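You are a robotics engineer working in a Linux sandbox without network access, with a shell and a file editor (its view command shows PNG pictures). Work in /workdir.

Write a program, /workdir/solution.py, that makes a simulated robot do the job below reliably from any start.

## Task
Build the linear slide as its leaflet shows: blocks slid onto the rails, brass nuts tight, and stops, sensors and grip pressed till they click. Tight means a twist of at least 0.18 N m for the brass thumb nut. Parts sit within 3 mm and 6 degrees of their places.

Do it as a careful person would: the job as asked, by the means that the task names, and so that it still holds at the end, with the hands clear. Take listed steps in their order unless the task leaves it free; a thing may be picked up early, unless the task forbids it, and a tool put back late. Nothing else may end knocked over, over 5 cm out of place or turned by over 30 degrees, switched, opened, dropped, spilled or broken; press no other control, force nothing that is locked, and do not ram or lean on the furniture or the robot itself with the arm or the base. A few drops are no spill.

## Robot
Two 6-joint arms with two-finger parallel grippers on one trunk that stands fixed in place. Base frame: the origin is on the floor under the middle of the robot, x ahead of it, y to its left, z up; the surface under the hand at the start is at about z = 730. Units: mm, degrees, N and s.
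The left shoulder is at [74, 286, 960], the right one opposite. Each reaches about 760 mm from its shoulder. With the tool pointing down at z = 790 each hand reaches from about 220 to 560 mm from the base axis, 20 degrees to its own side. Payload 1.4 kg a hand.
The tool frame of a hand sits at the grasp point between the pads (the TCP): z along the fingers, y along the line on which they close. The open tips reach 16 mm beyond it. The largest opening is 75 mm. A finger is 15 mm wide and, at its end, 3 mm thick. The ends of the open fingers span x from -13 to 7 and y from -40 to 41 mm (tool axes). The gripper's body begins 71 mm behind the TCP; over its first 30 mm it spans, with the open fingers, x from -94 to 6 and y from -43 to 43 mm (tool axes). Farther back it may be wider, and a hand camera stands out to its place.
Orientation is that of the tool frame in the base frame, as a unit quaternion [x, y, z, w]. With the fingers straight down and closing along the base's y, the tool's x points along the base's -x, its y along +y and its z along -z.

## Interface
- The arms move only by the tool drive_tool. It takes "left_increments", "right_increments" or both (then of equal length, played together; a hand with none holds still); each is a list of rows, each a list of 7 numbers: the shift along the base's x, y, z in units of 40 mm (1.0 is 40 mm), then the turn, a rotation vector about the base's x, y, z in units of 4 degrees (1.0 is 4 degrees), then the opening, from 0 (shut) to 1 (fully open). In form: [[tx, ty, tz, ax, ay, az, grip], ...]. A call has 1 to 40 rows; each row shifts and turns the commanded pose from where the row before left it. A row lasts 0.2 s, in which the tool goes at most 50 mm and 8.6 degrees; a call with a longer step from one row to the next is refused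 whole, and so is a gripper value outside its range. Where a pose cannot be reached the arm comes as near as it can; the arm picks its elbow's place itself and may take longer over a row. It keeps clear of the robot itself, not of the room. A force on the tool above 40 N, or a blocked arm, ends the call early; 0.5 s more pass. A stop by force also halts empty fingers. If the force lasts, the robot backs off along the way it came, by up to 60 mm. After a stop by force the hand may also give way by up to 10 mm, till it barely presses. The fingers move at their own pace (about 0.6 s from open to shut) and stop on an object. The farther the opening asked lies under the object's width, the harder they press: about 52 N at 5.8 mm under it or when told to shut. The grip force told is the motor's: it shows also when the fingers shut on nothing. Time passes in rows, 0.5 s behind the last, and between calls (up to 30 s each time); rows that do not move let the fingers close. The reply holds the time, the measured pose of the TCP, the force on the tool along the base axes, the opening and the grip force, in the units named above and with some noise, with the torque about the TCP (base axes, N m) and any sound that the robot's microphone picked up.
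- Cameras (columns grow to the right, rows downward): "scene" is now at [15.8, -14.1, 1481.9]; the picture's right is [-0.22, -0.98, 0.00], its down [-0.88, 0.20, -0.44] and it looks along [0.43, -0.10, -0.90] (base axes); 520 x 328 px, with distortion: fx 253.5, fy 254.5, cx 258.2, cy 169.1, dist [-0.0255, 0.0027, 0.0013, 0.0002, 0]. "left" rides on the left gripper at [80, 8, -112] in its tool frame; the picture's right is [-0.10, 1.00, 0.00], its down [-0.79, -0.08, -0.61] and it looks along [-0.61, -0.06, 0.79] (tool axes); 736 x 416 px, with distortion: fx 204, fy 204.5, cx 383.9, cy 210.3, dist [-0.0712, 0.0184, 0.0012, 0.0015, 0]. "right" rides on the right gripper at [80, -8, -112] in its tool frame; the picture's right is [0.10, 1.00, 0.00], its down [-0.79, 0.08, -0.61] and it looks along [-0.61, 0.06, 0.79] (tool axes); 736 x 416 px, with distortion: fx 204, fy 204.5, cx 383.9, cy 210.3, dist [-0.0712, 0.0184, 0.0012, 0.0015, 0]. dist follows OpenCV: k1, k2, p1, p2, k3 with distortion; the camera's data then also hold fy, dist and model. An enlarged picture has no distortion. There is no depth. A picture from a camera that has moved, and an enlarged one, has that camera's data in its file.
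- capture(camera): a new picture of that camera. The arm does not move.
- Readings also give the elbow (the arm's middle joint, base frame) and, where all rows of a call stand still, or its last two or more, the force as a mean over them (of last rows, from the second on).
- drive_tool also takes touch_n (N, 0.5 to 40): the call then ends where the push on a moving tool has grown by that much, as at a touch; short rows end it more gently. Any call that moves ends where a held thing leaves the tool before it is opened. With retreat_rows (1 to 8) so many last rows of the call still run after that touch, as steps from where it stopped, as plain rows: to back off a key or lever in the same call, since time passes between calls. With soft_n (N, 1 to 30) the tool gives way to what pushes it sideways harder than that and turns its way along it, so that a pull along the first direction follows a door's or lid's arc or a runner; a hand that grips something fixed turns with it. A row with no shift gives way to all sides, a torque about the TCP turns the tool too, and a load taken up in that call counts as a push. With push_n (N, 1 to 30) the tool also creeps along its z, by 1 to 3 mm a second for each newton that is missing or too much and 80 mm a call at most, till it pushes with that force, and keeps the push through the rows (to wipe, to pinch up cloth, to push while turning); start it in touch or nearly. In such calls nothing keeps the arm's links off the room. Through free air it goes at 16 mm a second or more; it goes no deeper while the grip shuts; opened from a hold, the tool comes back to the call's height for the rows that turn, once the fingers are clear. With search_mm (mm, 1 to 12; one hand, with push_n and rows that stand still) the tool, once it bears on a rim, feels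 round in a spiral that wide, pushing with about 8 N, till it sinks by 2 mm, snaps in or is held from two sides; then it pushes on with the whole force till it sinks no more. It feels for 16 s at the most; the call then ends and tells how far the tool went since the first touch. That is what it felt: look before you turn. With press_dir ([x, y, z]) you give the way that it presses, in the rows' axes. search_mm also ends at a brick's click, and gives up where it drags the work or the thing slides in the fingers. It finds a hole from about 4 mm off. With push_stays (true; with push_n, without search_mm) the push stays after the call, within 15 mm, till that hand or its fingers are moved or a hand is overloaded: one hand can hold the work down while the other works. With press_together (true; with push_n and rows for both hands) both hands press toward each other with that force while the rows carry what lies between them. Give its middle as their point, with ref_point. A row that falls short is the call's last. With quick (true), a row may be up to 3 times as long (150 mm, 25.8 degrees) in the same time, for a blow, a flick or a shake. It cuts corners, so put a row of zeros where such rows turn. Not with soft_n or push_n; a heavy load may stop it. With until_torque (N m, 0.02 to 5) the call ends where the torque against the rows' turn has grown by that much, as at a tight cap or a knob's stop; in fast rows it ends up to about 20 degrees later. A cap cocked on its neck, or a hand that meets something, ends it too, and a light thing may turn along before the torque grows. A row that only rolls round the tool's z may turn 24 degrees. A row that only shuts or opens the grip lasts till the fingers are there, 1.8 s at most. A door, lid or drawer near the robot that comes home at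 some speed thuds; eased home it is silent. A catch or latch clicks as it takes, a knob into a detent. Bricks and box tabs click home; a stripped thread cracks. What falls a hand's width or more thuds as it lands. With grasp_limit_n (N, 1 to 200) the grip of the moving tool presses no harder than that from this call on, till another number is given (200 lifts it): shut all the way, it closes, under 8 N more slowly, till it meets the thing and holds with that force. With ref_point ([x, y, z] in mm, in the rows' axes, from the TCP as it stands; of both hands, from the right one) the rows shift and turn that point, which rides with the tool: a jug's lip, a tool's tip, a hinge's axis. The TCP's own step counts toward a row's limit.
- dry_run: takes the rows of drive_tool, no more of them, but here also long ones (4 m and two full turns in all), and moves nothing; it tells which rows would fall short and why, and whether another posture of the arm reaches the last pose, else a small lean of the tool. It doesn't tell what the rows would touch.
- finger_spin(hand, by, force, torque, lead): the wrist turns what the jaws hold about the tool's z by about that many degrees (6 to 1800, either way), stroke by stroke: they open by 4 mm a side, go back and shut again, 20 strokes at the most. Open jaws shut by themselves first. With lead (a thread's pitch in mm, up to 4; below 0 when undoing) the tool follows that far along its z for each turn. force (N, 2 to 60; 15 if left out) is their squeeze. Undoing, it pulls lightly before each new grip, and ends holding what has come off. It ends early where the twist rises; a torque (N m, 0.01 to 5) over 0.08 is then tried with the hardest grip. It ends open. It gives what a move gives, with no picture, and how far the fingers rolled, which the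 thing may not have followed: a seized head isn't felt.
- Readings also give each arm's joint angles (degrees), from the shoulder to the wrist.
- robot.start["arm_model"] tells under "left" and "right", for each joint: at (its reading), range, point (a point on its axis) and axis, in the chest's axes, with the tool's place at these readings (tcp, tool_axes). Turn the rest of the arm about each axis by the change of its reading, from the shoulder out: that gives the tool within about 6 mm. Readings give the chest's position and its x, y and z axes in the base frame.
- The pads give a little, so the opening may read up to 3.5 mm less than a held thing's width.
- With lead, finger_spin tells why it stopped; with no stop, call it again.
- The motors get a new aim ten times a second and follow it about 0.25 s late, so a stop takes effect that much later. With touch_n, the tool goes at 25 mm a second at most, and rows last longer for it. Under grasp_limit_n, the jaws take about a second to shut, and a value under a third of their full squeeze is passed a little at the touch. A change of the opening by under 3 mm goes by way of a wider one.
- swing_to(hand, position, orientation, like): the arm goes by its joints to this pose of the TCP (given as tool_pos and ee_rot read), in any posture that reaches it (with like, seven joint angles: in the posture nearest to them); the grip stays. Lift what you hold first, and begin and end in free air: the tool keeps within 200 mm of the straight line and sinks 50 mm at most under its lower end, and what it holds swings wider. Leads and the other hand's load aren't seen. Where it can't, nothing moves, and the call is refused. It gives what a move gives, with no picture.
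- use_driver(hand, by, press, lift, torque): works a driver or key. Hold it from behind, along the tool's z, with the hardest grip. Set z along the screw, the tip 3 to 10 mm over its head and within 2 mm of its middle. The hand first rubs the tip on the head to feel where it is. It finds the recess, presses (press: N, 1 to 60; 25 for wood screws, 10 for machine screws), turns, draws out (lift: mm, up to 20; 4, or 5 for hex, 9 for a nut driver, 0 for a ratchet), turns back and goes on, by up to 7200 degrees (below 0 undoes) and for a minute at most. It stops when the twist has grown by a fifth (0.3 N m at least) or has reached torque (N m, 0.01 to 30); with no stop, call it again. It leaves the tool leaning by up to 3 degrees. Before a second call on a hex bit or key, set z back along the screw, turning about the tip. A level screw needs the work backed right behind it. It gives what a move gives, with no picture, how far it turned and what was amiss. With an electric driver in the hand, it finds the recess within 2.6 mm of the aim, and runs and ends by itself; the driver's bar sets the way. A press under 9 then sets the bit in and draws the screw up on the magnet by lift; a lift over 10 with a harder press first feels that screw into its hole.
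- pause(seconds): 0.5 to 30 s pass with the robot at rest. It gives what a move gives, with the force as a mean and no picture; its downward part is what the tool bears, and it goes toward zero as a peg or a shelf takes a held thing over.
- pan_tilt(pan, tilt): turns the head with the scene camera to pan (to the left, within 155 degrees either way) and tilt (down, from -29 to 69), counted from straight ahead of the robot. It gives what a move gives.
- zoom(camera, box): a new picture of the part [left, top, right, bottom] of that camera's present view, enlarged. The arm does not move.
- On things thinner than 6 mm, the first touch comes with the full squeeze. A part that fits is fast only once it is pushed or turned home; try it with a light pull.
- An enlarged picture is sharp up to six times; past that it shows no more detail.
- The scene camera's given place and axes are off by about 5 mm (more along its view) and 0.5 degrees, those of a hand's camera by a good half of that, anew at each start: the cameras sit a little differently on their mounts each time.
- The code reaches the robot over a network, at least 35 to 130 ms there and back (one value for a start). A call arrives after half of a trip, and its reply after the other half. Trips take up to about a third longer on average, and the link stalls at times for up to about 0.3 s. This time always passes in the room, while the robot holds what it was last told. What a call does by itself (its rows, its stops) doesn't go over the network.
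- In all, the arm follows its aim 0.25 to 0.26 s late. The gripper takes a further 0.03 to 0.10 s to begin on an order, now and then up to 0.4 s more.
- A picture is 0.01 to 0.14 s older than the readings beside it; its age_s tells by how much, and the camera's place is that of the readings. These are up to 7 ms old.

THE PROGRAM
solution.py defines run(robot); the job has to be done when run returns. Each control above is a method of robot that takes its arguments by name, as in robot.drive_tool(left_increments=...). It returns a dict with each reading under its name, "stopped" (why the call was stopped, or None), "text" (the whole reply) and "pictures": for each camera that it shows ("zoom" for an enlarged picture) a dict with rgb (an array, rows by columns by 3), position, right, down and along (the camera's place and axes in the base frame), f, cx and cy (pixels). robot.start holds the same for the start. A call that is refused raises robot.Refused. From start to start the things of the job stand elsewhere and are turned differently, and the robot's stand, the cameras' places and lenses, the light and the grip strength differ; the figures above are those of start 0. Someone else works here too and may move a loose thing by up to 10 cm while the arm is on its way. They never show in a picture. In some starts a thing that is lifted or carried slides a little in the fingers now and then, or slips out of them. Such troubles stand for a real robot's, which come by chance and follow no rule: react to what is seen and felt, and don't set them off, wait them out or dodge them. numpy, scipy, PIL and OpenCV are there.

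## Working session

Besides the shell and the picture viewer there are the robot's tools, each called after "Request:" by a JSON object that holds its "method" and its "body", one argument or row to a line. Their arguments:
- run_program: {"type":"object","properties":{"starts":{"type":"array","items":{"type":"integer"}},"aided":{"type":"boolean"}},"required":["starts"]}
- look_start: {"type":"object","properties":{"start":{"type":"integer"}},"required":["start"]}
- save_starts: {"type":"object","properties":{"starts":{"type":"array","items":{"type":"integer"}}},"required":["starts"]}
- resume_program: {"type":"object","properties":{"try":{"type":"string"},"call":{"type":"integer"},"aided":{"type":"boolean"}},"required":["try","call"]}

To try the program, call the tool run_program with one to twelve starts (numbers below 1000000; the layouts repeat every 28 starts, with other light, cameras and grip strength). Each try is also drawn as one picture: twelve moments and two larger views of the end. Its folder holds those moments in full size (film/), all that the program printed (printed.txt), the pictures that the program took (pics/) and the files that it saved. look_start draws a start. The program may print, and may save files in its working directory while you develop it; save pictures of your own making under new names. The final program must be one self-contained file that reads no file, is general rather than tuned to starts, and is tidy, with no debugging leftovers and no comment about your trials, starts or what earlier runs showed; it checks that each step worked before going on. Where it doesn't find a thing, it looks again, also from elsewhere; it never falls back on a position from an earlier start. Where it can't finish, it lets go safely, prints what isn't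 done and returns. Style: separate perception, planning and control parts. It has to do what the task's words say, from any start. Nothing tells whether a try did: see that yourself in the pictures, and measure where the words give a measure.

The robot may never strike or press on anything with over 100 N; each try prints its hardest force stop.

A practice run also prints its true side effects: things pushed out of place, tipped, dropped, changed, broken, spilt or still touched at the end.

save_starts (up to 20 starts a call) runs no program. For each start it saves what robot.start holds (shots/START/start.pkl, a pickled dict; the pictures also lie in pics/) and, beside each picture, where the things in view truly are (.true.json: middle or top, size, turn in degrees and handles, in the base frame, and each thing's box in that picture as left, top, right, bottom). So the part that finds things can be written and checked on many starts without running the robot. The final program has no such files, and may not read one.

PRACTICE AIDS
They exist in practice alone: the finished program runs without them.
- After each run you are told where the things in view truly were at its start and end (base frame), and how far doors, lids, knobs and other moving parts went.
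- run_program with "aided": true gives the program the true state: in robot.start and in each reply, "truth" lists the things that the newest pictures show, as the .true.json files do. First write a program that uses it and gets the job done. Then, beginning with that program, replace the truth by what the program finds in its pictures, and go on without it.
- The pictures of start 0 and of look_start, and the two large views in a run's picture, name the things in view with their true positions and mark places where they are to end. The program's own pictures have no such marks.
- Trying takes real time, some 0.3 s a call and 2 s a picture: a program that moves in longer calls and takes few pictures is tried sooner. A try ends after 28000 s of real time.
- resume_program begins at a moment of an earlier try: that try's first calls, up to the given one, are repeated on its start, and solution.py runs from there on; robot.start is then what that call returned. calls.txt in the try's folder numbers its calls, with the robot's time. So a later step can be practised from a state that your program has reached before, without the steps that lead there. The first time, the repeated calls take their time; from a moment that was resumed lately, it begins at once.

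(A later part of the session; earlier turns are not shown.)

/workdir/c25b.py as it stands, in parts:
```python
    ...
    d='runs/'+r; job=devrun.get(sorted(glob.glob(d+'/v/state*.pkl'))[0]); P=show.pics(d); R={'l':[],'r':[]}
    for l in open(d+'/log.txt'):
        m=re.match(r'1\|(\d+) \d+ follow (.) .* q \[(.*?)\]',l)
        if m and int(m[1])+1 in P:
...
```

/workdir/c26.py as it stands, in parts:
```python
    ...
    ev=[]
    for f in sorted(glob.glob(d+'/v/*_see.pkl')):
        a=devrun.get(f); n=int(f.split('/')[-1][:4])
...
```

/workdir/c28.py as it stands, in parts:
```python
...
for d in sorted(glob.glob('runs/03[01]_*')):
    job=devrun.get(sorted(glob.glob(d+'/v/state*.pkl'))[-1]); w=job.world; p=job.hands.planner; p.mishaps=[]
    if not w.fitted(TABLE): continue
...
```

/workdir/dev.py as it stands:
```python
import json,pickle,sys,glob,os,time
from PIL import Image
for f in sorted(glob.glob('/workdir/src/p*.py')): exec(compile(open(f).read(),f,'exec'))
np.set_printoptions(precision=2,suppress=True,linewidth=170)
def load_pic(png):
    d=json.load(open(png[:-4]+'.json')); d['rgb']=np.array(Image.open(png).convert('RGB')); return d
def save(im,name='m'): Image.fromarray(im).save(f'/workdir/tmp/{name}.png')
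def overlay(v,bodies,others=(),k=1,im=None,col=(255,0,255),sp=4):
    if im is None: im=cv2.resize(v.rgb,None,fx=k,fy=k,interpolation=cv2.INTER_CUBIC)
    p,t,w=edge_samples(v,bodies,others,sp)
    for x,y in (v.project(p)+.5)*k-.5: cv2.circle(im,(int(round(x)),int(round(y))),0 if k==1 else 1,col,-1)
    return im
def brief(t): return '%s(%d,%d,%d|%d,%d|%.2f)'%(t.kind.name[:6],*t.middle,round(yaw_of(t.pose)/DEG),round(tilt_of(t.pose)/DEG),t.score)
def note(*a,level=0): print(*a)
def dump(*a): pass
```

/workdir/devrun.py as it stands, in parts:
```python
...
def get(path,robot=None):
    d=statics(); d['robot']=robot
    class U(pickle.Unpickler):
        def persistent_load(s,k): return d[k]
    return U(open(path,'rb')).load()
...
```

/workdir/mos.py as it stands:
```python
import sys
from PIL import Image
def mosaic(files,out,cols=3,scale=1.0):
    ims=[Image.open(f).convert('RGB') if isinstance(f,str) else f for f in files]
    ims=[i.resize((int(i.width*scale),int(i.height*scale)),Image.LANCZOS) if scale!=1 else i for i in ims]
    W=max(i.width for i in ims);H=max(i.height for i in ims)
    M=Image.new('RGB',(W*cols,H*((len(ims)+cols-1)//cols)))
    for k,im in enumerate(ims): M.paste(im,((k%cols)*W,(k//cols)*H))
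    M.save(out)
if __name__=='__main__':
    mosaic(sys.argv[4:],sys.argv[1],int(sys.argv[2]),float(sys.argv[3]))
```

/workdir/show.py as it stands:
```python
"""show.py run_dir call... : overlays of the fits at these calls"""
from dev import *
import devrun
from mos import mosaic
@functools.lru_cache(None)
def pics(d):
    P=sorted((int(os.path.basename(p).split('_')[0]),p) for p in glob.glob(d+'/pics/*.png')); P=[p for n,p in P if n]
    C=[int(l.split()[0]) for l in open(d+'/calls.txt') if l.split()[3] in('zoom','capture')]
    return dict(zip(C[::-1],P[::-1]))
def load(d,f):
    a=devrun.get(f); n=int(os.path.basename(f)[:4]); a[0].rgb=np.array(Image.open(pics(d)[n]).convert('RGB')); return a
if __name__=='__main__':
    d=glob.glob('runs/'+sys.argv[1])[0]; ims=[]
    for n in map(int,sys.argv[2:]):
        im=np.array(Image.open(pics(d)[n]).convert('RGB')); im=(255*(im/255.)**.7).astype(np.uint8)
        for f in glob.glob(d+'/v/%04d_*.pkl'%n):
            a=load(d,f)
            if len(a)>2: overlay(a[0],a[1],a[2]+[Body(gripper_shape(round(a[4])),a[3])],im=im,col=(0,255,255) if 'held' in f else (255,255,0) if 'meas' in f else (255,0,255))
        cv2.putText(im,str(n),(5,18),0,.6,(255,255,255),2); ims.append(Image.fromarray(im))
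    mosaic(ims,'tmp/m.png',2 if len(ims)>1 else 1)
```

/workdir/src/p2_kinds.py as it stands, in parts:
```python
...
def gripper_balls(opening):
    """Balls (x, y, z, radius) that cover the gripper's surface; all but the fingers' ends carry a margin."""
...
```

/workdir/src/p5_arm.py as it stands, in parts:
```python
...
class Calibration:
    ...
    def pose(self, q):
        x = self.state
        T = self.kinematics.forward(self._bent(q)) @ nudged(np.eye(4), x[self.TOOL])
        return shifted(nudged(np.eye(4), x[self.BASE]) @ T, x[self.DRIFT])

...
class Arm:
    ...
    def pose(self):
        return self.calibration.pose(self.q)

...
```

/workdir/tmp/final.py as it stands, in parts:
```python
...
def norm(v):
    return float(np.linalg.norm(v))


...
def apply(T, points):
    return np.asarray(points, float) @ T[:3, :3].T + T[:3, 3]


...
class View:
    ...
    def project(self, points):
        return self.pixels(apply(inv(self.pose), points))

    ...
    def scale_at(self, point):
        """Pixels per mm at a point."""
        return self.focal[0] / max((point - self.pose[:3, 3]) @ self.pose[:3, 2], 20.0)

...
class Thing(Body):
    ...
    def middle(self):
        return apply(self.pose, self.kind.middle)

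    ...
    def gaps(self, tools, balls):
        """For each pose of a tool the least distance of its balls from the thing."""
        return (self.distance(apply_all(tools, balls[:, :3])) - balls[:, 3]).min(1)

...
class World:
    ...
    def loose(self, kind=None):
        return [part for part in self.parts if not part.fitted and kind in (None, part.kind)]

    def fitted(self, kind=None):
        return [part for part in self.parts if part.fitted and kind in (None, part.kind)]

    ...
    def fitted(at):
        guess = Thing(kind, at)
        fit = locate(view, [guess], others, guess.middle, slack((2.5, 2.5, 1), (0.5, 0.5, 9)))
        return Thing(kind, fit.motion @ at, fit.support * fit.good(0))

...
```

View /workdir/tmp/m.png

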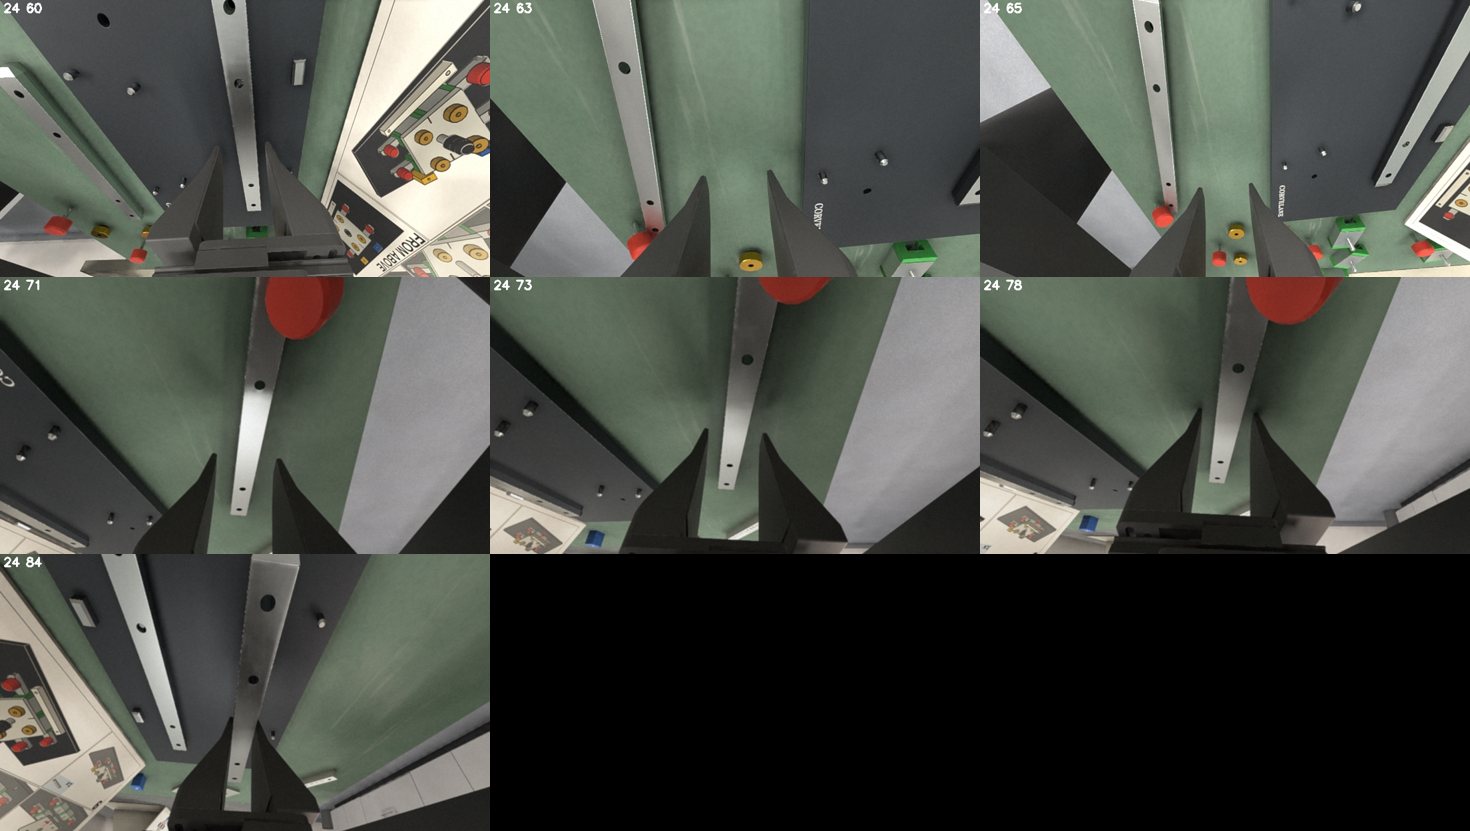

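```bash
cd /workdir; cat > trace.py <<'E'
"""trace.py run x y z from to : crops around a world point"""
from dev import *
import devrun,show
from mos import mosaic
d='runs/'+sys.argv[1]; p=np.array(sys.argv[2:5],float); a,b=map(int,sys.argv[5:7]); ims=[]; done=set()
for f in sorted(glob.glob(d+'/v/*_see.pkl')):
    n=int(os.path.basename(f)[:4])
    if not a<=n<=b: continue
    v=devrun.get(f)[0]
    if apply(inv(v.pose),p)[2]<30: continue
    px=v.project(p)
    if not (10<px[0]<v.width-10 and 10<px[1]<v.height-10): continue
    ims.append((n,px,v.scale_at(p)*60))
out=[]
for i in np.unique(np.linspace(0,len(ims)-1,32).astype(int)):
    n,px,r=ims[i]; im=np.array(Image.open(show.pics(d)[n]).convert('RGB').crop((px[0]-r,px[1]-r,px[0]+r,px[1]+r)).resize((150,150))); cv2.putText(im,str(n),(3,14),0,.5,(255,255,255),2); out.append(Image.fromarray(im))
mosaic(out,'tmp/m.png',8)
E
mv trace.py tracept.py; OMP_NUM_THREADS=1 python tracept.py 037_start24 443 -160 750 20 432; ./L 037_start24 90 380 'LEG|TROUBLE' | cut -c1-150
```

```text
102 124 LEG block(494,-140,740|87,0|0.94) left site cost 5.3 hold [0. 0. 14.] y head -93 -90 lean 40 40 [495.63 209.14 744.]
158 200 LEG block(511,-306,740|176,0|0.92) right site cost 1.0 hold [0. 0. 14.] y head -4 90 lean 15 15 [496.92 -58.85 744.]
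203 267 TROUBLE the block is not where it was seen
205 269 LEG block(501,-56,755|88,0|0.95) right site cost 1.2 hold [0. 0. 14.] y head 88 90 lean 15 15 [496.92 -58.85 744.]
258 328 LEG block(521,-219,740|67,0|0.96) right site cost 3.8 hold [0. 0. 14.] y head 67 90 lean 45 45 [423.64 208.8 744.]
316 404 LEG block(675,-223,740|101,0|0.91) right site cost 6.2 hold [0. 0. 33.] None head 11 0 lean 35 35 [424.92 -59.2 744.]
378 490 LEG stop(287,-152,759|0,0|0.95) left site cost 0.3 hold [0. 0. 32.5] y head -60 -15 lean 15 15 [495.86 161.14 736.]
```

View /workdir/tmp/m.png

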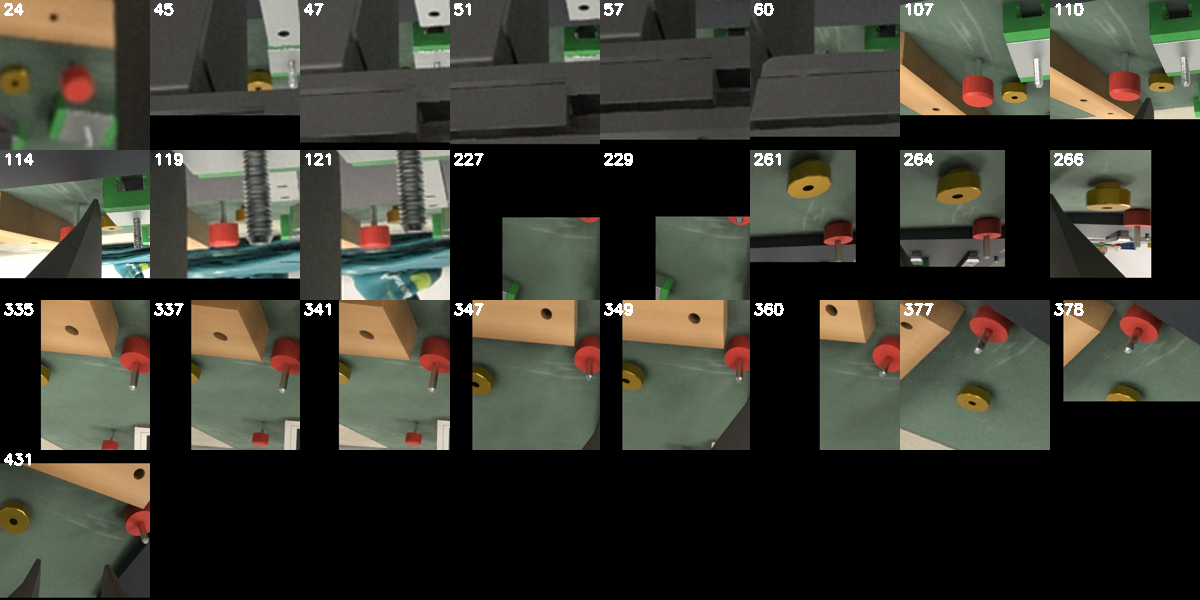

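```bash
cd /workdir; cat > c29.py <<'E'
"""near passes of the gripper by standing stops"""
from dev import *
import devrun,re
for r in sys.argv[1:]:
    d='runs/'+r; S={int(f[-8:-4]):f for f in glob.glob(d+'/v/state*.pkl')}; cur=None; out=[]
    for l in open(d+'/log.txt'):
        m=re.match(r'1\|(\d+) \d+ follow (.) .* q \[(.*?)\]',l)
        if not m: continue
        n=int(m[1]); ks=[k for k in S if k<n]
        if not ks: continue
        if cur!=max(ks): cur=max(ks); job=devrun.get(S[cur])
        if job.world.fitted(STOP) or job.steps[1].done: break
        arm=job.hands.arms['lr'.index(m[2])]; T=arm.calibration.pose(np.array(m[3].split(),float)*DEG)
        for t in job.world.loose(STOP):
            g=t.gaps(T[None],gripper_balls(30))[0]
            if g<14: out.append('%d:%.0f(%d,%d)'%(n,g,*t.middle[:2]))
    print(r,' '.join(out[:14]))
E
OMP_NUM_THREADS=1 python c29.py 037_start24; ./L 037_start24 158 228 | grep -v "see \|held\|offer\|measure" | cut -c1-130; ./T 037_start24 158 166 follow; sed -n '/def route/,$p' src/p7_plan.py
```

```text
037_start24 
158 200 block [-26.56 36.3 15.98] 0.76
158 200 SITE block [28.2 36. 16.]
158 200 LEG block(511,-306,740|176,0|0.92) right site cost 1.0 hold [0. 0. 14.] y head -4 90 lean 15 15 [496.92 -58.85 744.]
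160 205 RESYNC True [-0.14 -0.46 0.5 0.1 -0.0 -0.1]
164 214 settle [1.34 -1.18 0.9] 1
166 219 settle [0.84 -0.33 0.7] 1
170 225 settle [0.92 -0.09 -0.5] 3
171 226 closed 33.70 34
198 259 down [8.22 -4.37 11.3]
203 267 block [131.93 41.29 14.0] -2.60
203 267 TROUBLE the block is not where it was seen
205 269 search right ['block(501,-56,755|88,0|0.95)']
205 269 SITE block [28.2 36. 16.]
205 269 LEG block(501,-56,755|88,0|0.95) right site cost 1.2 hold [0. 0. 14.] y head 88 90 lean 15 15 [496.92 -58.85 744.]
209 275 settle [0.63 1.3 1.25] 1
212 278 settle [-0.11 0.07 -0.5] 2
213 278 settle [0.66 0.7 -0.23] 0
214 280 closed 33.70 34
222 288 down [-0.38 0.16 0.0]
227 296 block [134.38 35.83 14.0] 0.55
228 298 settle [-0.21 -1.28 -2.0] 1
159 204 follow l run [79.43 -30.25 2.92 41.07 -2.98 -49.1] miss [0.19 0.43 0 -0.13 0 0]
161 209 follow r run [56.6 30.57 -2.34 -43.49 -0.52 -29.98] miss [0 -0.47 0.54 -0.21 0 0]
164 214 follow r run [-0.21 1.7 3.43 -5.15 0.14 1.26] miss [0 0.11 -0.39 0.25 0 -0.11]
166 219 follow r run [-0.1 4.52 1.95 -6.57 -0.19 -0.32] miss [0 0 0 -0.11 0 0.16]
    def route(self, arm, goal, opening):
        """A joint path that goes up, over everything and down to a goal."""
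        world, calibration = self.world, arm.calibration
        opening = max(opening, arm.width)
        balls = gripper_balls(round(opening))
        if arm.held is not None:
            load = arm.held.kind.balls
            balls = np.vstack([balls, np.c_[apply(arm.in_hand, load[:, :3]), load[:, 3]]])

        def lifted(T, height):
            lowest = (apply(T, balls[:, :3])[:, 2] - balls[:, 3]).min()
            return arm.skirting(raised(T, max(MAT_Z + height - lowest, 0)))

        best = (np.inf, None)
        for height, bow in itertools.product((30, 45, 60, 80, 100, 130, 180), (0, 70, -60, 140)):
            cost = height / 40 + abs(bow) / 40
            if cost >= best[0]:
                continue
            first, last = (calibration.joints(lifted(T, height)) for T in (arm.pose, goal))
            shares = np.linspace(0, 1, int(np.abs((last - first) / (1, 1, 1, 2, 2, 3)).max() / (2 * DEG)) + 3)
            tools = [calibration.pose(first + share * (last - first)) for share in shares]
            inward = [unit((arm.kinematics.base - T[:3, 3]) * (1, 1, 0)) * bow for T in tools]
            tools = np.array([lifted(shifted(T, by * math.sin(share * math.pi)), height)
                              for T, by, share in zip(tools, inward, shares)])
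            gaps = [thing.gaps(tools, balls).min() for thing in (TRUNK, *world.things(arm.held))]
            gaps.append(arm.trunk_gaps(tools, opening).min() + 4)
            gaps.append(3 * arm.kinematics.room(calibration.rough_joints(tools)).min() / DEG + 9)
            cost += np.sum(np.clip(18 - np.array(gaps), 0, None) ** 2) / 30
            if cost < best[0]:
                best = (cost, tools)
        tools = best[1]
        note("route", "%.1f" % best[0], "z %.0f" % tools[:, 2, 3].max(), level=int(best[0] < 6))  # dev
        return arm.line(tools[0]) + [calibration.joints(T) for T in tools[1:]] + arm.line(goal, tools[-1])
```

```bash
cd /workdir; ./L 037_start24 171 199 'held|offer|down' | cut -c1-130; ./T 037_start24 171 199 | cut -c1-150| head -14; python show.py 037_start24 175 177
```

```text
175 234 held block 0.22 225 [0.34 -0.0 -0.3] [-0.2 0.8 -0.7]
175 234 held block 0.25 257 [7.67 -0.7 3.9] [-0.3 -16.0 -0.2]
176 234 held block 0.11 81 [-2.24 -0.0 -1.4] [-0.3 3.6 -1.4]
176 234 held block 0.61 116 [16.37 -0.3 17.3] [1.4 -3.4 8.9]
178 236 held block 0.23 221 [0.06 -0.0 -0.1] [-0.2 0.6 -0.9]
178 236 held block 0.22 249 [6.94 -0.4 6.6] [0.0 -15.8 -0.2]
179 236 held block 0.11 80 [-2.3 -0.01 -1.3] [-0.3 3.4 -1.4]
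179 236 held block 0.67 116 [17.06 -2.0 15.6] [1.2 -3.5 8.2]
179 236 offer [-2.52 8.79 -10.3] [-3.8 -0.8 8.5] across 11.06
180 238 offer [-8.23 2.3 -14.13] [-0.3 0.5 0.6] across 6.15
181 239 offer [-7.6 1.8 -13.81] [-0.09 0.6 0.4] across 5.43
182 240 offer [-7.95 4.23 -11.7] [0.5 0.7 0.5] across 7.70
183 241 offer [-8.16 3.89 -12.0] [0.5 0.7 0.5] across 7.50
184 242 offer [-8.09 3.75 -12.0] [0.5 0.7 0.5] across 7.35
185 243 offer [-8.1 3.76 -11.92] [0.5 0.7 0.5] across 7.37
186 245 offer [-8.11 3.79 -11.9] [0.5 0.7 0.5] across 7.39
187 246 offer [-8.11 3.73 -11.9] [0.5 0.7 0.5] across 7.35
188 247 offer [-8.12 3.75 -11.9] [0.5 0.7 0.5] across 7.37
189 248 offer [-8.12 3.77 -11.8] [0.5 0.7 0.5] across 7.39
190 249 offer [-8.13 3.79 -11.8] [0.5 0.7 0.5] across 7.41
191 250 offer [-8.02 3.66 -11.8] [0.5 0.7 0.4] across 7.24
192 252 offer [-7.97 3.74 -11.8] [0.5 0.7 0.4] across 7.29
193 253 offer [-8.01 3.73 -11.8] [0.5 0.7 0.4] across 7.29
194 254 offer [-8.02 3.74 -11.8] [0.5 0.7 0.4] across 7.31
195 255 offer [-7.84 3.82 -11.5] [0.5 0.7 0.4] across 7.29
196 256 offer [-7.83 3.84 -11.5] [0.5 0.7 0.4] across 7.30
198 259 down [8.22 -4.37 11.3]
172 229 follow r run [0 -3.34 -1.29 4.61 0 0] miss [0 0.15 0.8 -0.58 -0.11 0]
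173 233 follow r run [29.88 23.71 1.93 -3.45 13.9 62.] miss [-0.27 0.59 0.87 -1.33 -0.11 0.41]
177 236 follow r run [-0.14 2.64 0.75 -3.01 -0.1 0.55] miss [0 2.36 0.74 -2.84 0 0.36]
180 238 follow r run [2.67 3.53 -6.07 5.09 -3.01 6.39] miss [0.33 0.64 0.24 -0.3 0 0]
181 239 follow r run [0.71 0.59 0.28 -0.22 0 0] miss [0.52 0.56 0.25 -0.23 0.24 0]
182 240 trim r [0 1.11 0 0 0 0] [0 0.83 0 0 0.59 0] [0 0.56 0 -1.16 0 0]
183 241 follow r run [0.53 0.29 0.23 -0.22 0.84 0] miss [0.44 0.28 0.34 -0.28 0.73 0]
184 242 follow r run [0.52 0.27 0.35 -0.28 0.8 0] miss [0.5 0.27 0.35 -0.28 0.8 0]
185 243 follow r run [0.5 0.27 0.35 -0.28 0.8 0] miss [0.5 0.28 0.31 -0.22 0.8 0]
186 245 follow r run [0.5 0.27 0.31 -0.23 0.8 0] miss [0.5 0.27 0.31 -0.23 0.8 0]
187 246 follow r run [0.51 0.27 0.3 -0.23 0.81 0] miss [0.5 0.27 0.31 -0.22 0.8 0]
188 247 follow r run [0.5 0.27 0.31 -0.22 0.81 0] miss [0.5 0.27 0.31 -0.22 0.81 0]
189 248 follow r run [0.5 0.27 0.3 -0.22 0.81 0] miss [0.5 0.27 0.3 -0.22 0.81 0]
190 249 follow r run [0.5 0.27 0.3 -0.22 0.81 0] miss [0.5 0.27 0.3 -0.22 0.81 0]Traceback (most recent call last):
  File "/workdir/show.py", line 15, in <module>
    im=np.array(Image.open(pics(d)[n]).convert('RGB')); im=(255*(im/255.)**.7).astype(np.uint8)
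                           ~~~~~~~^^^
KeyError: 177
```

View /workdir/tmp/m.png

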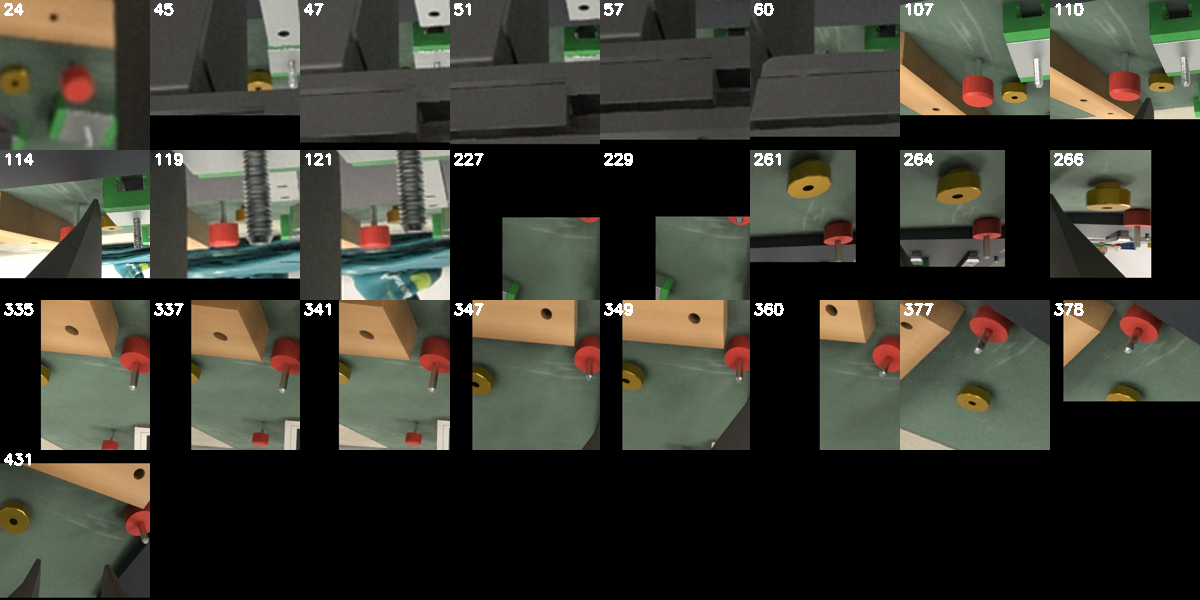

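```bash
cd /workdir; python - <<'E'
import glob,re,numpy as np
for d in sorted(glob.glob('runs/03[017]_*')):
    out=[];last=-9
    for l in open(d+'/log.txt'):
        m=re.match(r'0\|(\d+) \d+ +held (\D+) (\S+) (\d+) \[(.*?)\] \[(.*?)\]',l)
        if m:
            t=np.array(m[5].split(),float); r=np.array(m[6].split(),float); s=float(m[3])
            if (np.linalg.norm(t)>4.5 or abs(r[1])>9) and s>0.62: out.append('%s %s %.2f (%.0f,%.0f|%.0f)'%(m[1],m[2][:5],s,t[0],t[2],r[1]))
            elif s<0.62 and int(m[1])==last and lasts<0.62: out.append('%s!'%m[1])
            last=int(m[1]); lasts=s
    if out: print(d[5:],'; '.join(out[:14]))
E
python show.py 037_start24 170 175 176 179
```

```text
030_start19 730 stop 0.87 (1,1|25)
030_start9 1613 grip 0.92 (-4,-2|3); 1623 grip 0.81 (4,2|-3); 1717 grip 0.73 (6,0|-6)
037_start24 175!; 176!; 178!; 179 block 0.67 (17,16|-4)Traceback (most recent call last):
  File "/workdir/show.py", line 15, in <module>
    im=np.array(Image.open(pics(d)[n]).convert('RGB')); im=(255*(im/255.)**.7).astype(np.uint8)
                           ~~~~~~~^^^
KeyError: 170
```

View /workdir/tmp/m.png

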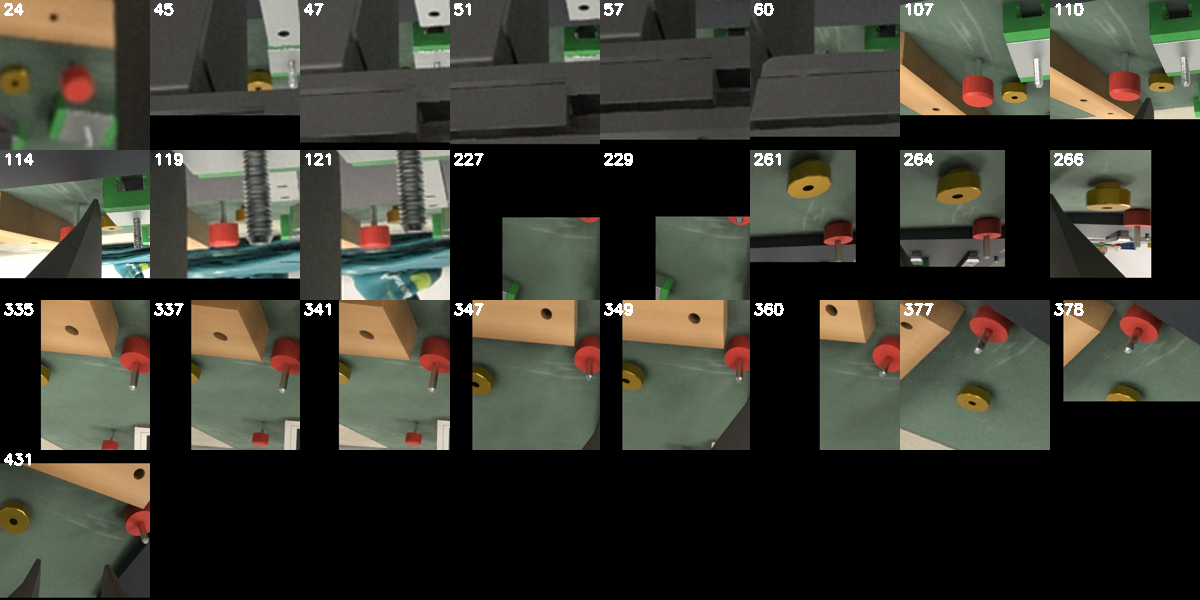

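```bash
cd /workdir; sed -i 's/    for n in map(int,sys.argv\[2:\]):/    for n in map(int,sys.argv[2:]):\n        n=max(m for m in pics(d) if m<=n)/' show.py; python show.py 037_start24 175 179 && python -c "
from PIL import Image; i=Image.open('tmp/m.png'); i.resize((i.width*3//4,i.height*3//4)).save('tmp/m.png')"
```

```text
(no output)
```

View /workdir/tmp/m.png

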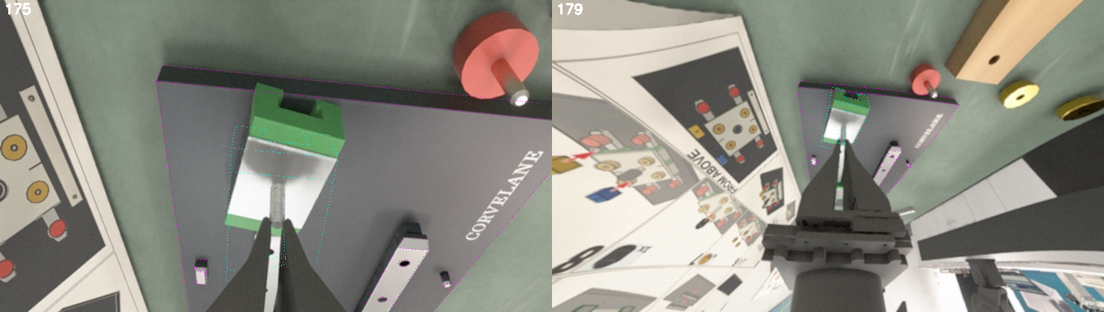

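```bash
cd /workdir; cat c4.py; python - <<'E'
import glob,re,numpy as np
for d in sorted(glob.glob('runs/0[23]*_*')):
    out=[];leg=None;pend=None
    try: L=open(d+'/log.txt')
    except: continue
    for l in L:
        m=re.match(r'0\|(\d+) \d+ (?:LEG|RAKE) (\D+)\((-?\d+),(-?\d+)',l)
        if m: leg=(m[2],int(m[3]),int(m[4]))
        if 'closed' in l: leg=None
        if 'not where it was seen' in l and leg: pend=leg; continue
        m=re.match(r"0\|(\d+) \d+ search \w+ \['(\D+)\((-?\d+),(-?\d+)",l)
        if pend and 'search' in l:
            if m and np.hypot(int(m[3])-pend[1],int(m[4])-pend[2])>15: out.append('%s %s->(%s,%s) %.0f'%(m[1],pend,m[3],m[4],np.hypot(int(m[3])-pend[1],int(m[4])-pend[2])))
            pend=None
    if out: print(d[5:],'; '.join(out[:4]))
E
./L 037_start35 883 888 | cut -c1-140
```

```text
from dev import *
import dev
dev.note=lambda *a,level=0:None
W=pickle.load(open('tmp/worlds.pkl','rb'));KN={k.name:k for k in(BED,HOLDER,*PART_KINDS)}
class F: start=pickle.load(open('runs/011_start0/log.pkl','rb'))[0]
def mk(i):
    j=Job(F());w=j.world;w.outline=W[i][0]
    for n,T,l in W[i][1]:
        if n=='leaflet': w.leaflet=Thing(Kind("leaflet",1,"",1,Shape().bulk(rectangle(l,10,0,y=2),rectangle(l,10,290,y=95)),[box(l,200,0,90,y=100),box(l,180,90,290,y=110)]),T)
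        elif n=='bed': w.bed=Thing(BED,T)
        elif n=='holder': w.holder=Thing(HOLDER,T)
        else: w.parts.append(Thing(KN[n],T))
    return j
def sim(j):
    w=j.world;P=j.hands.planner;out=[];tm=0
    for st in j.steps:
        for s in sorted(st.sites,key=lambda s:-apply(w.bed.pose,s.place)@(1,.01,0)):
            txt=s.kind.name[:3]+':'
            for k in range(5):
                goal=s.pose(w)
                if s.kind is BLOCK: goal=w.bed.pose@pose((math.copysign(ENTRY_X,s.place[0]),s.place[1],BED_TOP))
                t=time.time();leg=P.next_leg(w.loose(s.kind),goal);tm=max(tm,time.time()-t)
                if leg is None or leg.taking>RAKE_COST:
                    for p in sorted(w.loose(s.kind),key=lambda p:-p.middle[0]):
                        t=time.time();r=P.rake(p);tm=max(tm,time.time()-t)
                        if r is not None: break
                    txt+='RAKE'+brief(p)+str(r)
                    if r is not None:
                        a,T=P.pusher(p,r,*RAKE);txt+='<%s z%s y%s g%.0f>'%(a.hand[0],T[:3,2],T[:3,1],a.trunk_gaps(T[None],9)[0]);p.pose=shifted(p.pose,r); continue
                    if leg is None: txt+='FAIL';break
                p=leg.part;p.pose=leg.end if leg.role!='ground' else settled(Thing(p.kind,leg.end),w)
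                txt+='%s%s%.0f/%.0f'%(leg.arm.hand[0],'' if leg.role=='site' else leg.role[0].upper(),leg.cost,-math.asin((leg.end@leg.grasp)[2,0])/DEG)
                if leg.role=='site': break
            if s.kind is BLOCK:
                p.pose=goal;t=time.time();r=P.pusher(p,s.pose(w)[:3,3]*(1,1,0)-goal[:3,3]*(1,1,0),0,(5.5,));tm=max(tm,time.time()-t);txt+='[%s]'%(r and '%s%.0f/%.0f'%(r[0].hand[0],heading_of(r[1])/DEG,-math.asin(r[1][2,0])/DEG))
            p.pose=s.pose(w);p.fitted=True
            if s.kind is NUT: p.pose=raised(p.pose,-5.6);r=P.stroke(p);txt+='[%s]'%(r and '%s%.0f/%.0f'%(r[0].hand[0],r[2]/DEG,-math.asin(r[1][2,0])/DEG))
            if s.kind is STOP and len(w.fitted(STOP))==4: txt+=str([(lambda r:r and '%s%.0f/%.0f'%(r[0].hand[0],heading_of(r[1])/DEG,-math.asin(r[1][2,0])/DEG))(P.pusher(n,w.bed.pose[:3,0]*-np.sign(w.along(n))*2,0,(5.5,))) for n in w.fitted(BLOCK)])
            if s.kind is GRIP: txt+=str((lambda r:r and "[%s%.0f]"%(r[0].hand[0],-math.asin(r[1][2,0])/DEG))(P.toucher(p.middle,p,34)))
            out.append(txt)
    return ' '.join(out),round(tm,1)
if __name__=='__main__':
    for i in map(int,sys.argv[1:]): print(i,*sim(mk(i)))
021_start3 359 ('stop', 529, -242)->(485,-162) 91
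023_start1 526 ('stop', 173, -242)->(181,-210) 33
023_start7 763 ('stop', 280, -427)->(286,-441) 15
024_start10 952 ('nut', 519, -294)->(468,-353) 78
024_start4 511 ('table', 507, 373)->(515,435) 63
024_start6 1029 ('nut', 426, -10)->(364,-34) 66
030_start14 902 ('nut', 377, -276)->(337,-188) 97
030_start17 235 ('block', 603, -266)->(678,-261) 75
030_start19 651 ('stop', 621, -150)->(621,-102) 48
031_start13 918 ('stop', 452, -310)->(462,-403) 94
031_start18 324 ('block', 568, -256)->(551,-315) 61
031_start20 131 ('block', 539, -275)->(621,-271) 82; 251 ('block', 621, -271)->(602,-276) 20
031_start23 152 ('block', 559, -303)->(593,-377) 81
037_start24 65 ('rail', 331, 40)->(269,50) 63; 433 ('stop', 443, -160)->(423,-111) 53
037_start27 59 ('rail', 201, 105)->(177,151) 52
037_start37 92 ('block', 524, -306)->(536,-387) 82
037_start38 812 ('nut', 296, 318)->(281,304) 21
883 1506 SITE nut [-28.2 36. 51.6]
883 1506 RAKE nut(678,-284,737|0,0|0.84) [-0. -30. 0.]
883 1506 route 9.7 z 1002
886 1521 see nut 1 1.00 4 [-0.67 -0.2 -0.0] [-0. 0.0 -0.] chi 0
886 1521 see nut 1 1.00 4 [-0.63 -0.3 -0.1] [0.0 -0.0 -0.0] chi 0
886 1521 TROUBLE the nut is not where it was seen
888 1523 search right []
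888 1523 route 9.0 z 1000
```

```bash
cd /workdir && ls && wc -l src/*.py && cat ed.py && cat build.py && cat src/p0_head.py
```

```text
J
L
N
T
__pycache__
b10.py
build.py
c1.py
c10.py
c11.py
c12.py
c13.py
c14.py
c15.py
c16.py
c17.py
c18.py
c19.py
c2.py
c20.py
c21.py
c22.py
c23.py
c24.py
c25.py
c25b.py
c26.py
c27.py
c28.py
c29.py
c3.py
c4.py
c5.py
c6.py
c7.py
c8.py
c9.py
crop.py
dev.py
devrun.py
e1.py
e2.py
e3.py
e4.py
e5.py
ed.py
exp.py
fitdims.py
mos.py
old
pics
plot.py
runs
shots
show.py
sol_dev.py
sol_nut.py
sol_nut2.py
solution.py
src
start0
tmp
tracept.py
why.py
   205 src/p0_head.py
   133 src/p1_shapes.py
   218 src/p2_kinds.py
   262 src/p3_view.py
   425 src/p4_find.py
   355 src/p5_arm.py
   264 src/p6_eyes.py
   296 src/p7_plan.py
   375 src/p8_skills.py
   334 src/p9_job.py
  2867 total
import glob
def rep(old,new,count=1):
    hits=[f for f in sorted(glob.glob('/workdir/src/p*.py')) if old in open(f).read()]
    n=sum(open(f).read().count(old) for f in hits)
    if n!=count: print('!!! %d matches for: %s'%(n,old[:70])); return
    for f in hits: s=open(f).read(); open(f,'w').write(s.replace(old,new))
def cut(start,end,new):
    hits=[f for f in sorted(glob.glob('/workdir/src/p*.py')) if start in open(f).read()]
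    assert len(hits)==1,(start,hits); s=open(hits[0]).read(); assert s.count(start)==1,start
    a=s.index(start); b=s.index(end,a+len(start)) if end else len(s); open(hits[0],'w').write(s[:a]+new+s[b:])
import glob,sys
out=''.join(l for f in sorted(glob.glob('/workdir/src/p*.py')) for l in open(f) if not l.rstrip().endswith('# dev'))
p=sys.argv[1] if len(sys.argv)>1 else '/workdir/tmp/final.py'
open(p,'w').write(out); compile(out,p,'exec')
print(p,len(out.splitlines()),'lines; too long:',[i+1 for i,l in enumerate(out.splitlines()) if len(l)>120])
"""Builds the linear slide of the leaflet with two soft arms.

Parts of this file: geometry and kinematics, part models, perception, planning, control, and the job.
Lengths are in mm. Poses are 4x4 matrices. Angles are in radians unless a name says otherwise.
"""
import contextlib
import functools
import itertools
import math

import cv2
import numpy as np
from scipy.linalg import eigh
from scipy.spatial.transform import Rotation

cv2.setNumThreads(1)

DEG = math.pi / 180
HANDS = ("left", "right")
MAT_Z = 730.0
UP = np.array([0.0, 0.0, 1.0])


# ---------------------------------------------------------------------------------------------------
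# Geometry and kinematics
# ---------------------------------------------------------------------------------------------------

def norm(v):
    return float(np.linalg.norm(v))


def unit(v):
    v = np.asarray(v, float)
    return v / (np.linalg.norm(v, axis=-1, keepdims=True) + 1e-12)


def wrap(angle, period=2 * math.pi):
    return (angle + period / 2) % period - period / 2


def rot(vector):
    return cv2.Rodrigues(np.asarray(vector, float).reshape(3, 1))[0]


def rotvec(R):
    return cv2.Rodrigues(np.ascontiguousarray(R[:3, :3]))[0].ravel()


def rot_x(a):
    c, s = math.cos(a), math.sin(a)
    return np.array([[1, 0, 0], [0, c, -s], [0, s, c]])


def rot_y(a):
    c, s = math.cos(a), math.sin(a)
    return np.array([[c, 0, s], [0, 1, 0], [-s, 0, c]])


def rot_z(a):
    c, s = math.cos(a), math.sin(a)
    return np.array([[c, -s, 0], [s, c, 0], [0, 0, 1]])


def pose(p=(0, 0, 0), R=None):
    T = np.eye(4)
    T[:3, 3] = p
    if R is not None:
        T[:3, :3] = R
    return T


def flat_pose(x, y, z=0.0, yaw=0.0):
    return pose((x, y, z), rot_z(yaw))


def inv(T):
    return np.linalg.inv(T)


def apply(T, points):
    return np.asarray(points, float) @ T[:3, :3].T + T[:3, 3]


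def apply_all(poses, points):
    return np.asarray(points, float) @ poses[:, :3, :3].transpose(0, 2, 1) + poses[:, None, :3, 3]


def shifted(T, by):
    return pose(by) @ T


def raised(T, by):
    return shifted(T, UP * by)


def turned(T, vector, about):
    """T turned by a rotation vector about a point."""
    R = rot(vector)
    return pose(about + R @ (T[:3, 3] - about), R @ T[:3, :3])


def nudged(T, twist):
    """T shifted by twist[:3] and turned about its own origin by twist[3:], both along the outer axes."""
    return pose(T[:3, 3] + twist[:3], rot(twist[3:]) @ T[:3, :3])


def twist_between(A, B):
    """The twist that nudges A into B."""
    return np.r_[B[:3, 3] - A[:3, 3], rotvec(B[:3, :3] @ A[:3, :3].T)]


def between(A, B, share):
    return nudged(A, share * twist_between(A, B))


def apart(A, B):
    return norm(A[:3, 3] - B[:3, 3])


def yaw_of(T):
    return math.atan2(T[1, 0], T[0, 0])


def tilt_of(T):
    return math.acos(np.clip(T[2, 2], -1, 1))


def quat_matrix(q):
    return Rotation.from_quat(q).as_matrix()


def quaternion(T):
    return Rotation.from_matrix(T[:3, :3]).as_quat()


TOOL_DOWN = np.diag([-1.0, 1.0, -1.0])


def tool_rotation(heading, lean=0.0, roll=0.0):
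    """Fingers down, facing the heading, with their tips swung ahead by lean and sideways by roll."""
    return rot_z(heading) @ rot_x(roll) @ rot_y(-lean) @ TOOL_DOWN


def heading_of(T):
    return math.atan2(-T[0, 1], T[1, 1])


class Kinematics:
    """One arm. Its joints: swing, shoulder, elbow, wrist pitch, wrist yaw and roll."""

    SHOULDER, UPPER, FORE, WRIST = 20.0, 264.0, (245.0, 60.0), 74.0
    TCP = np.array([-44.0, 0.0, -166.3])

    def __init__(self, hand):
        side = 1 if hand == "left" else -1
        self.base = np.array([60.0, 300.0 * side, 960.0])
        self.sign = np.array([-side, 1, 1, 1, side, side])
        ends = np.array([self.from_readings([-148, -88, 0, 2, -88, 2, -118]),
                         self.from_readings([173, 118, 0, 175, 88, 178, 118])])
        self.low, self.high = ends.min(0), ends.max(0)

    def from_readings(self, degrees):
        return (np.delete(np.asarray(degrees, float), 2) - [0, 0, 90, 90, 90, 0]) * self.sign * DEG

    def chain(self, q):
        """The tool's pose, and a point and the direction of each joint's axis."""
        R0 = rot_z(q[0])
        shoulder = self.base + R0[:, 0] * self.SHOULDER
        elbow = shoulder + R0 @ rot_y(q[1])[:, 2] * self.UPPER
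        wrist = elbow + R0 @ rot_y(q[1] + q[2]) @ [self.FORE[0], 0, self.FORE[1]]
        R3 = R0 @ rot_y(q[1] + q[2] + q[3])
        centre = wrist - R3[:, 2] * self.WRIST
        R5 = R3 @ rot_x(q[4]) @ rot_z(q[5])
        points = np.array([self.base, shoulder, elbow, wrist, centre, centre])
        axes = np.array([UP, R0[:, 1], R0[:, 1], R0[:, 1], R3[:, 0], R5[:, 2]])
        return pose(centre + R5 @ self.TCP, R5 @ TOOL_DOWN), points, axes

    def forward(self, q):
        return self.chain(q)[0]

    def jacobian(self, q, at=(0, 0, 0)):
        """The twist that each joint gives to a point of the tool."""
        T, points, axes = self.chain(q)
        return np.vstack([np.cross(axes, apply(T, at) - points).T, axes.T])

    def inverse(self, T):
        """Elbow-up joints for one or many poses, and the mm of stretch that the arm has left there."""
        R = T[..., :3, :3] @ TOOL_DOWN
        centre = T[..., :3, 3] - R @ self.TCP - self.base
        swing = np.arctan2(centre[..., 1], centre[..., 0])
        c, s = np.cos(swing)[..., None], np.sin(swing)[..., None]
        ahead, aside = c * R[..., 0, :] + s * R[..., 1, :], c * R[..., 1, :] - s * R[..., 0, :]
        yaw = np.arcsin(np.clip(-aside[..., 2], -1, 1))
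        pitch, roll = np.arctan2(ahead[..., 2], R[..., 2, 2]), np.arctan2(aside[..., 0], aside[..., 1])
        r = np.hypot(centre[..., 0], centre[..., 1]) - self.SHOULDER + self.WRIST * np.sin(pitch)
        z = centre[..., 2] + self.WRIST * np.cos(pitch)
        span, fore = np.hypot(r, z), math.hypot(*self.FORE)
        bend = np.arccos(np.clip((span ** 2 - self.UPPER ** 2 - fore ** 2) / (2 * self.UPPER * fore), -1, 0.985))
        shoulder = np.arctan2(r, z) - np.arctan2(fore * np.sin(bend), self.UPPER + fore * np.cos(bend))
        elbow = bend - math.atan2(*self.FORE)
        return np.stack([swing, shoulder, elbow, pitch - shoulder - elbow, yaw, roll], -1), self.UPPER + fore - span

    def room(self, q):
        """The least angle that a joint has left to an end of its range."""
        return np.minimum(q - self.low, self.high - q).min(-1)
```

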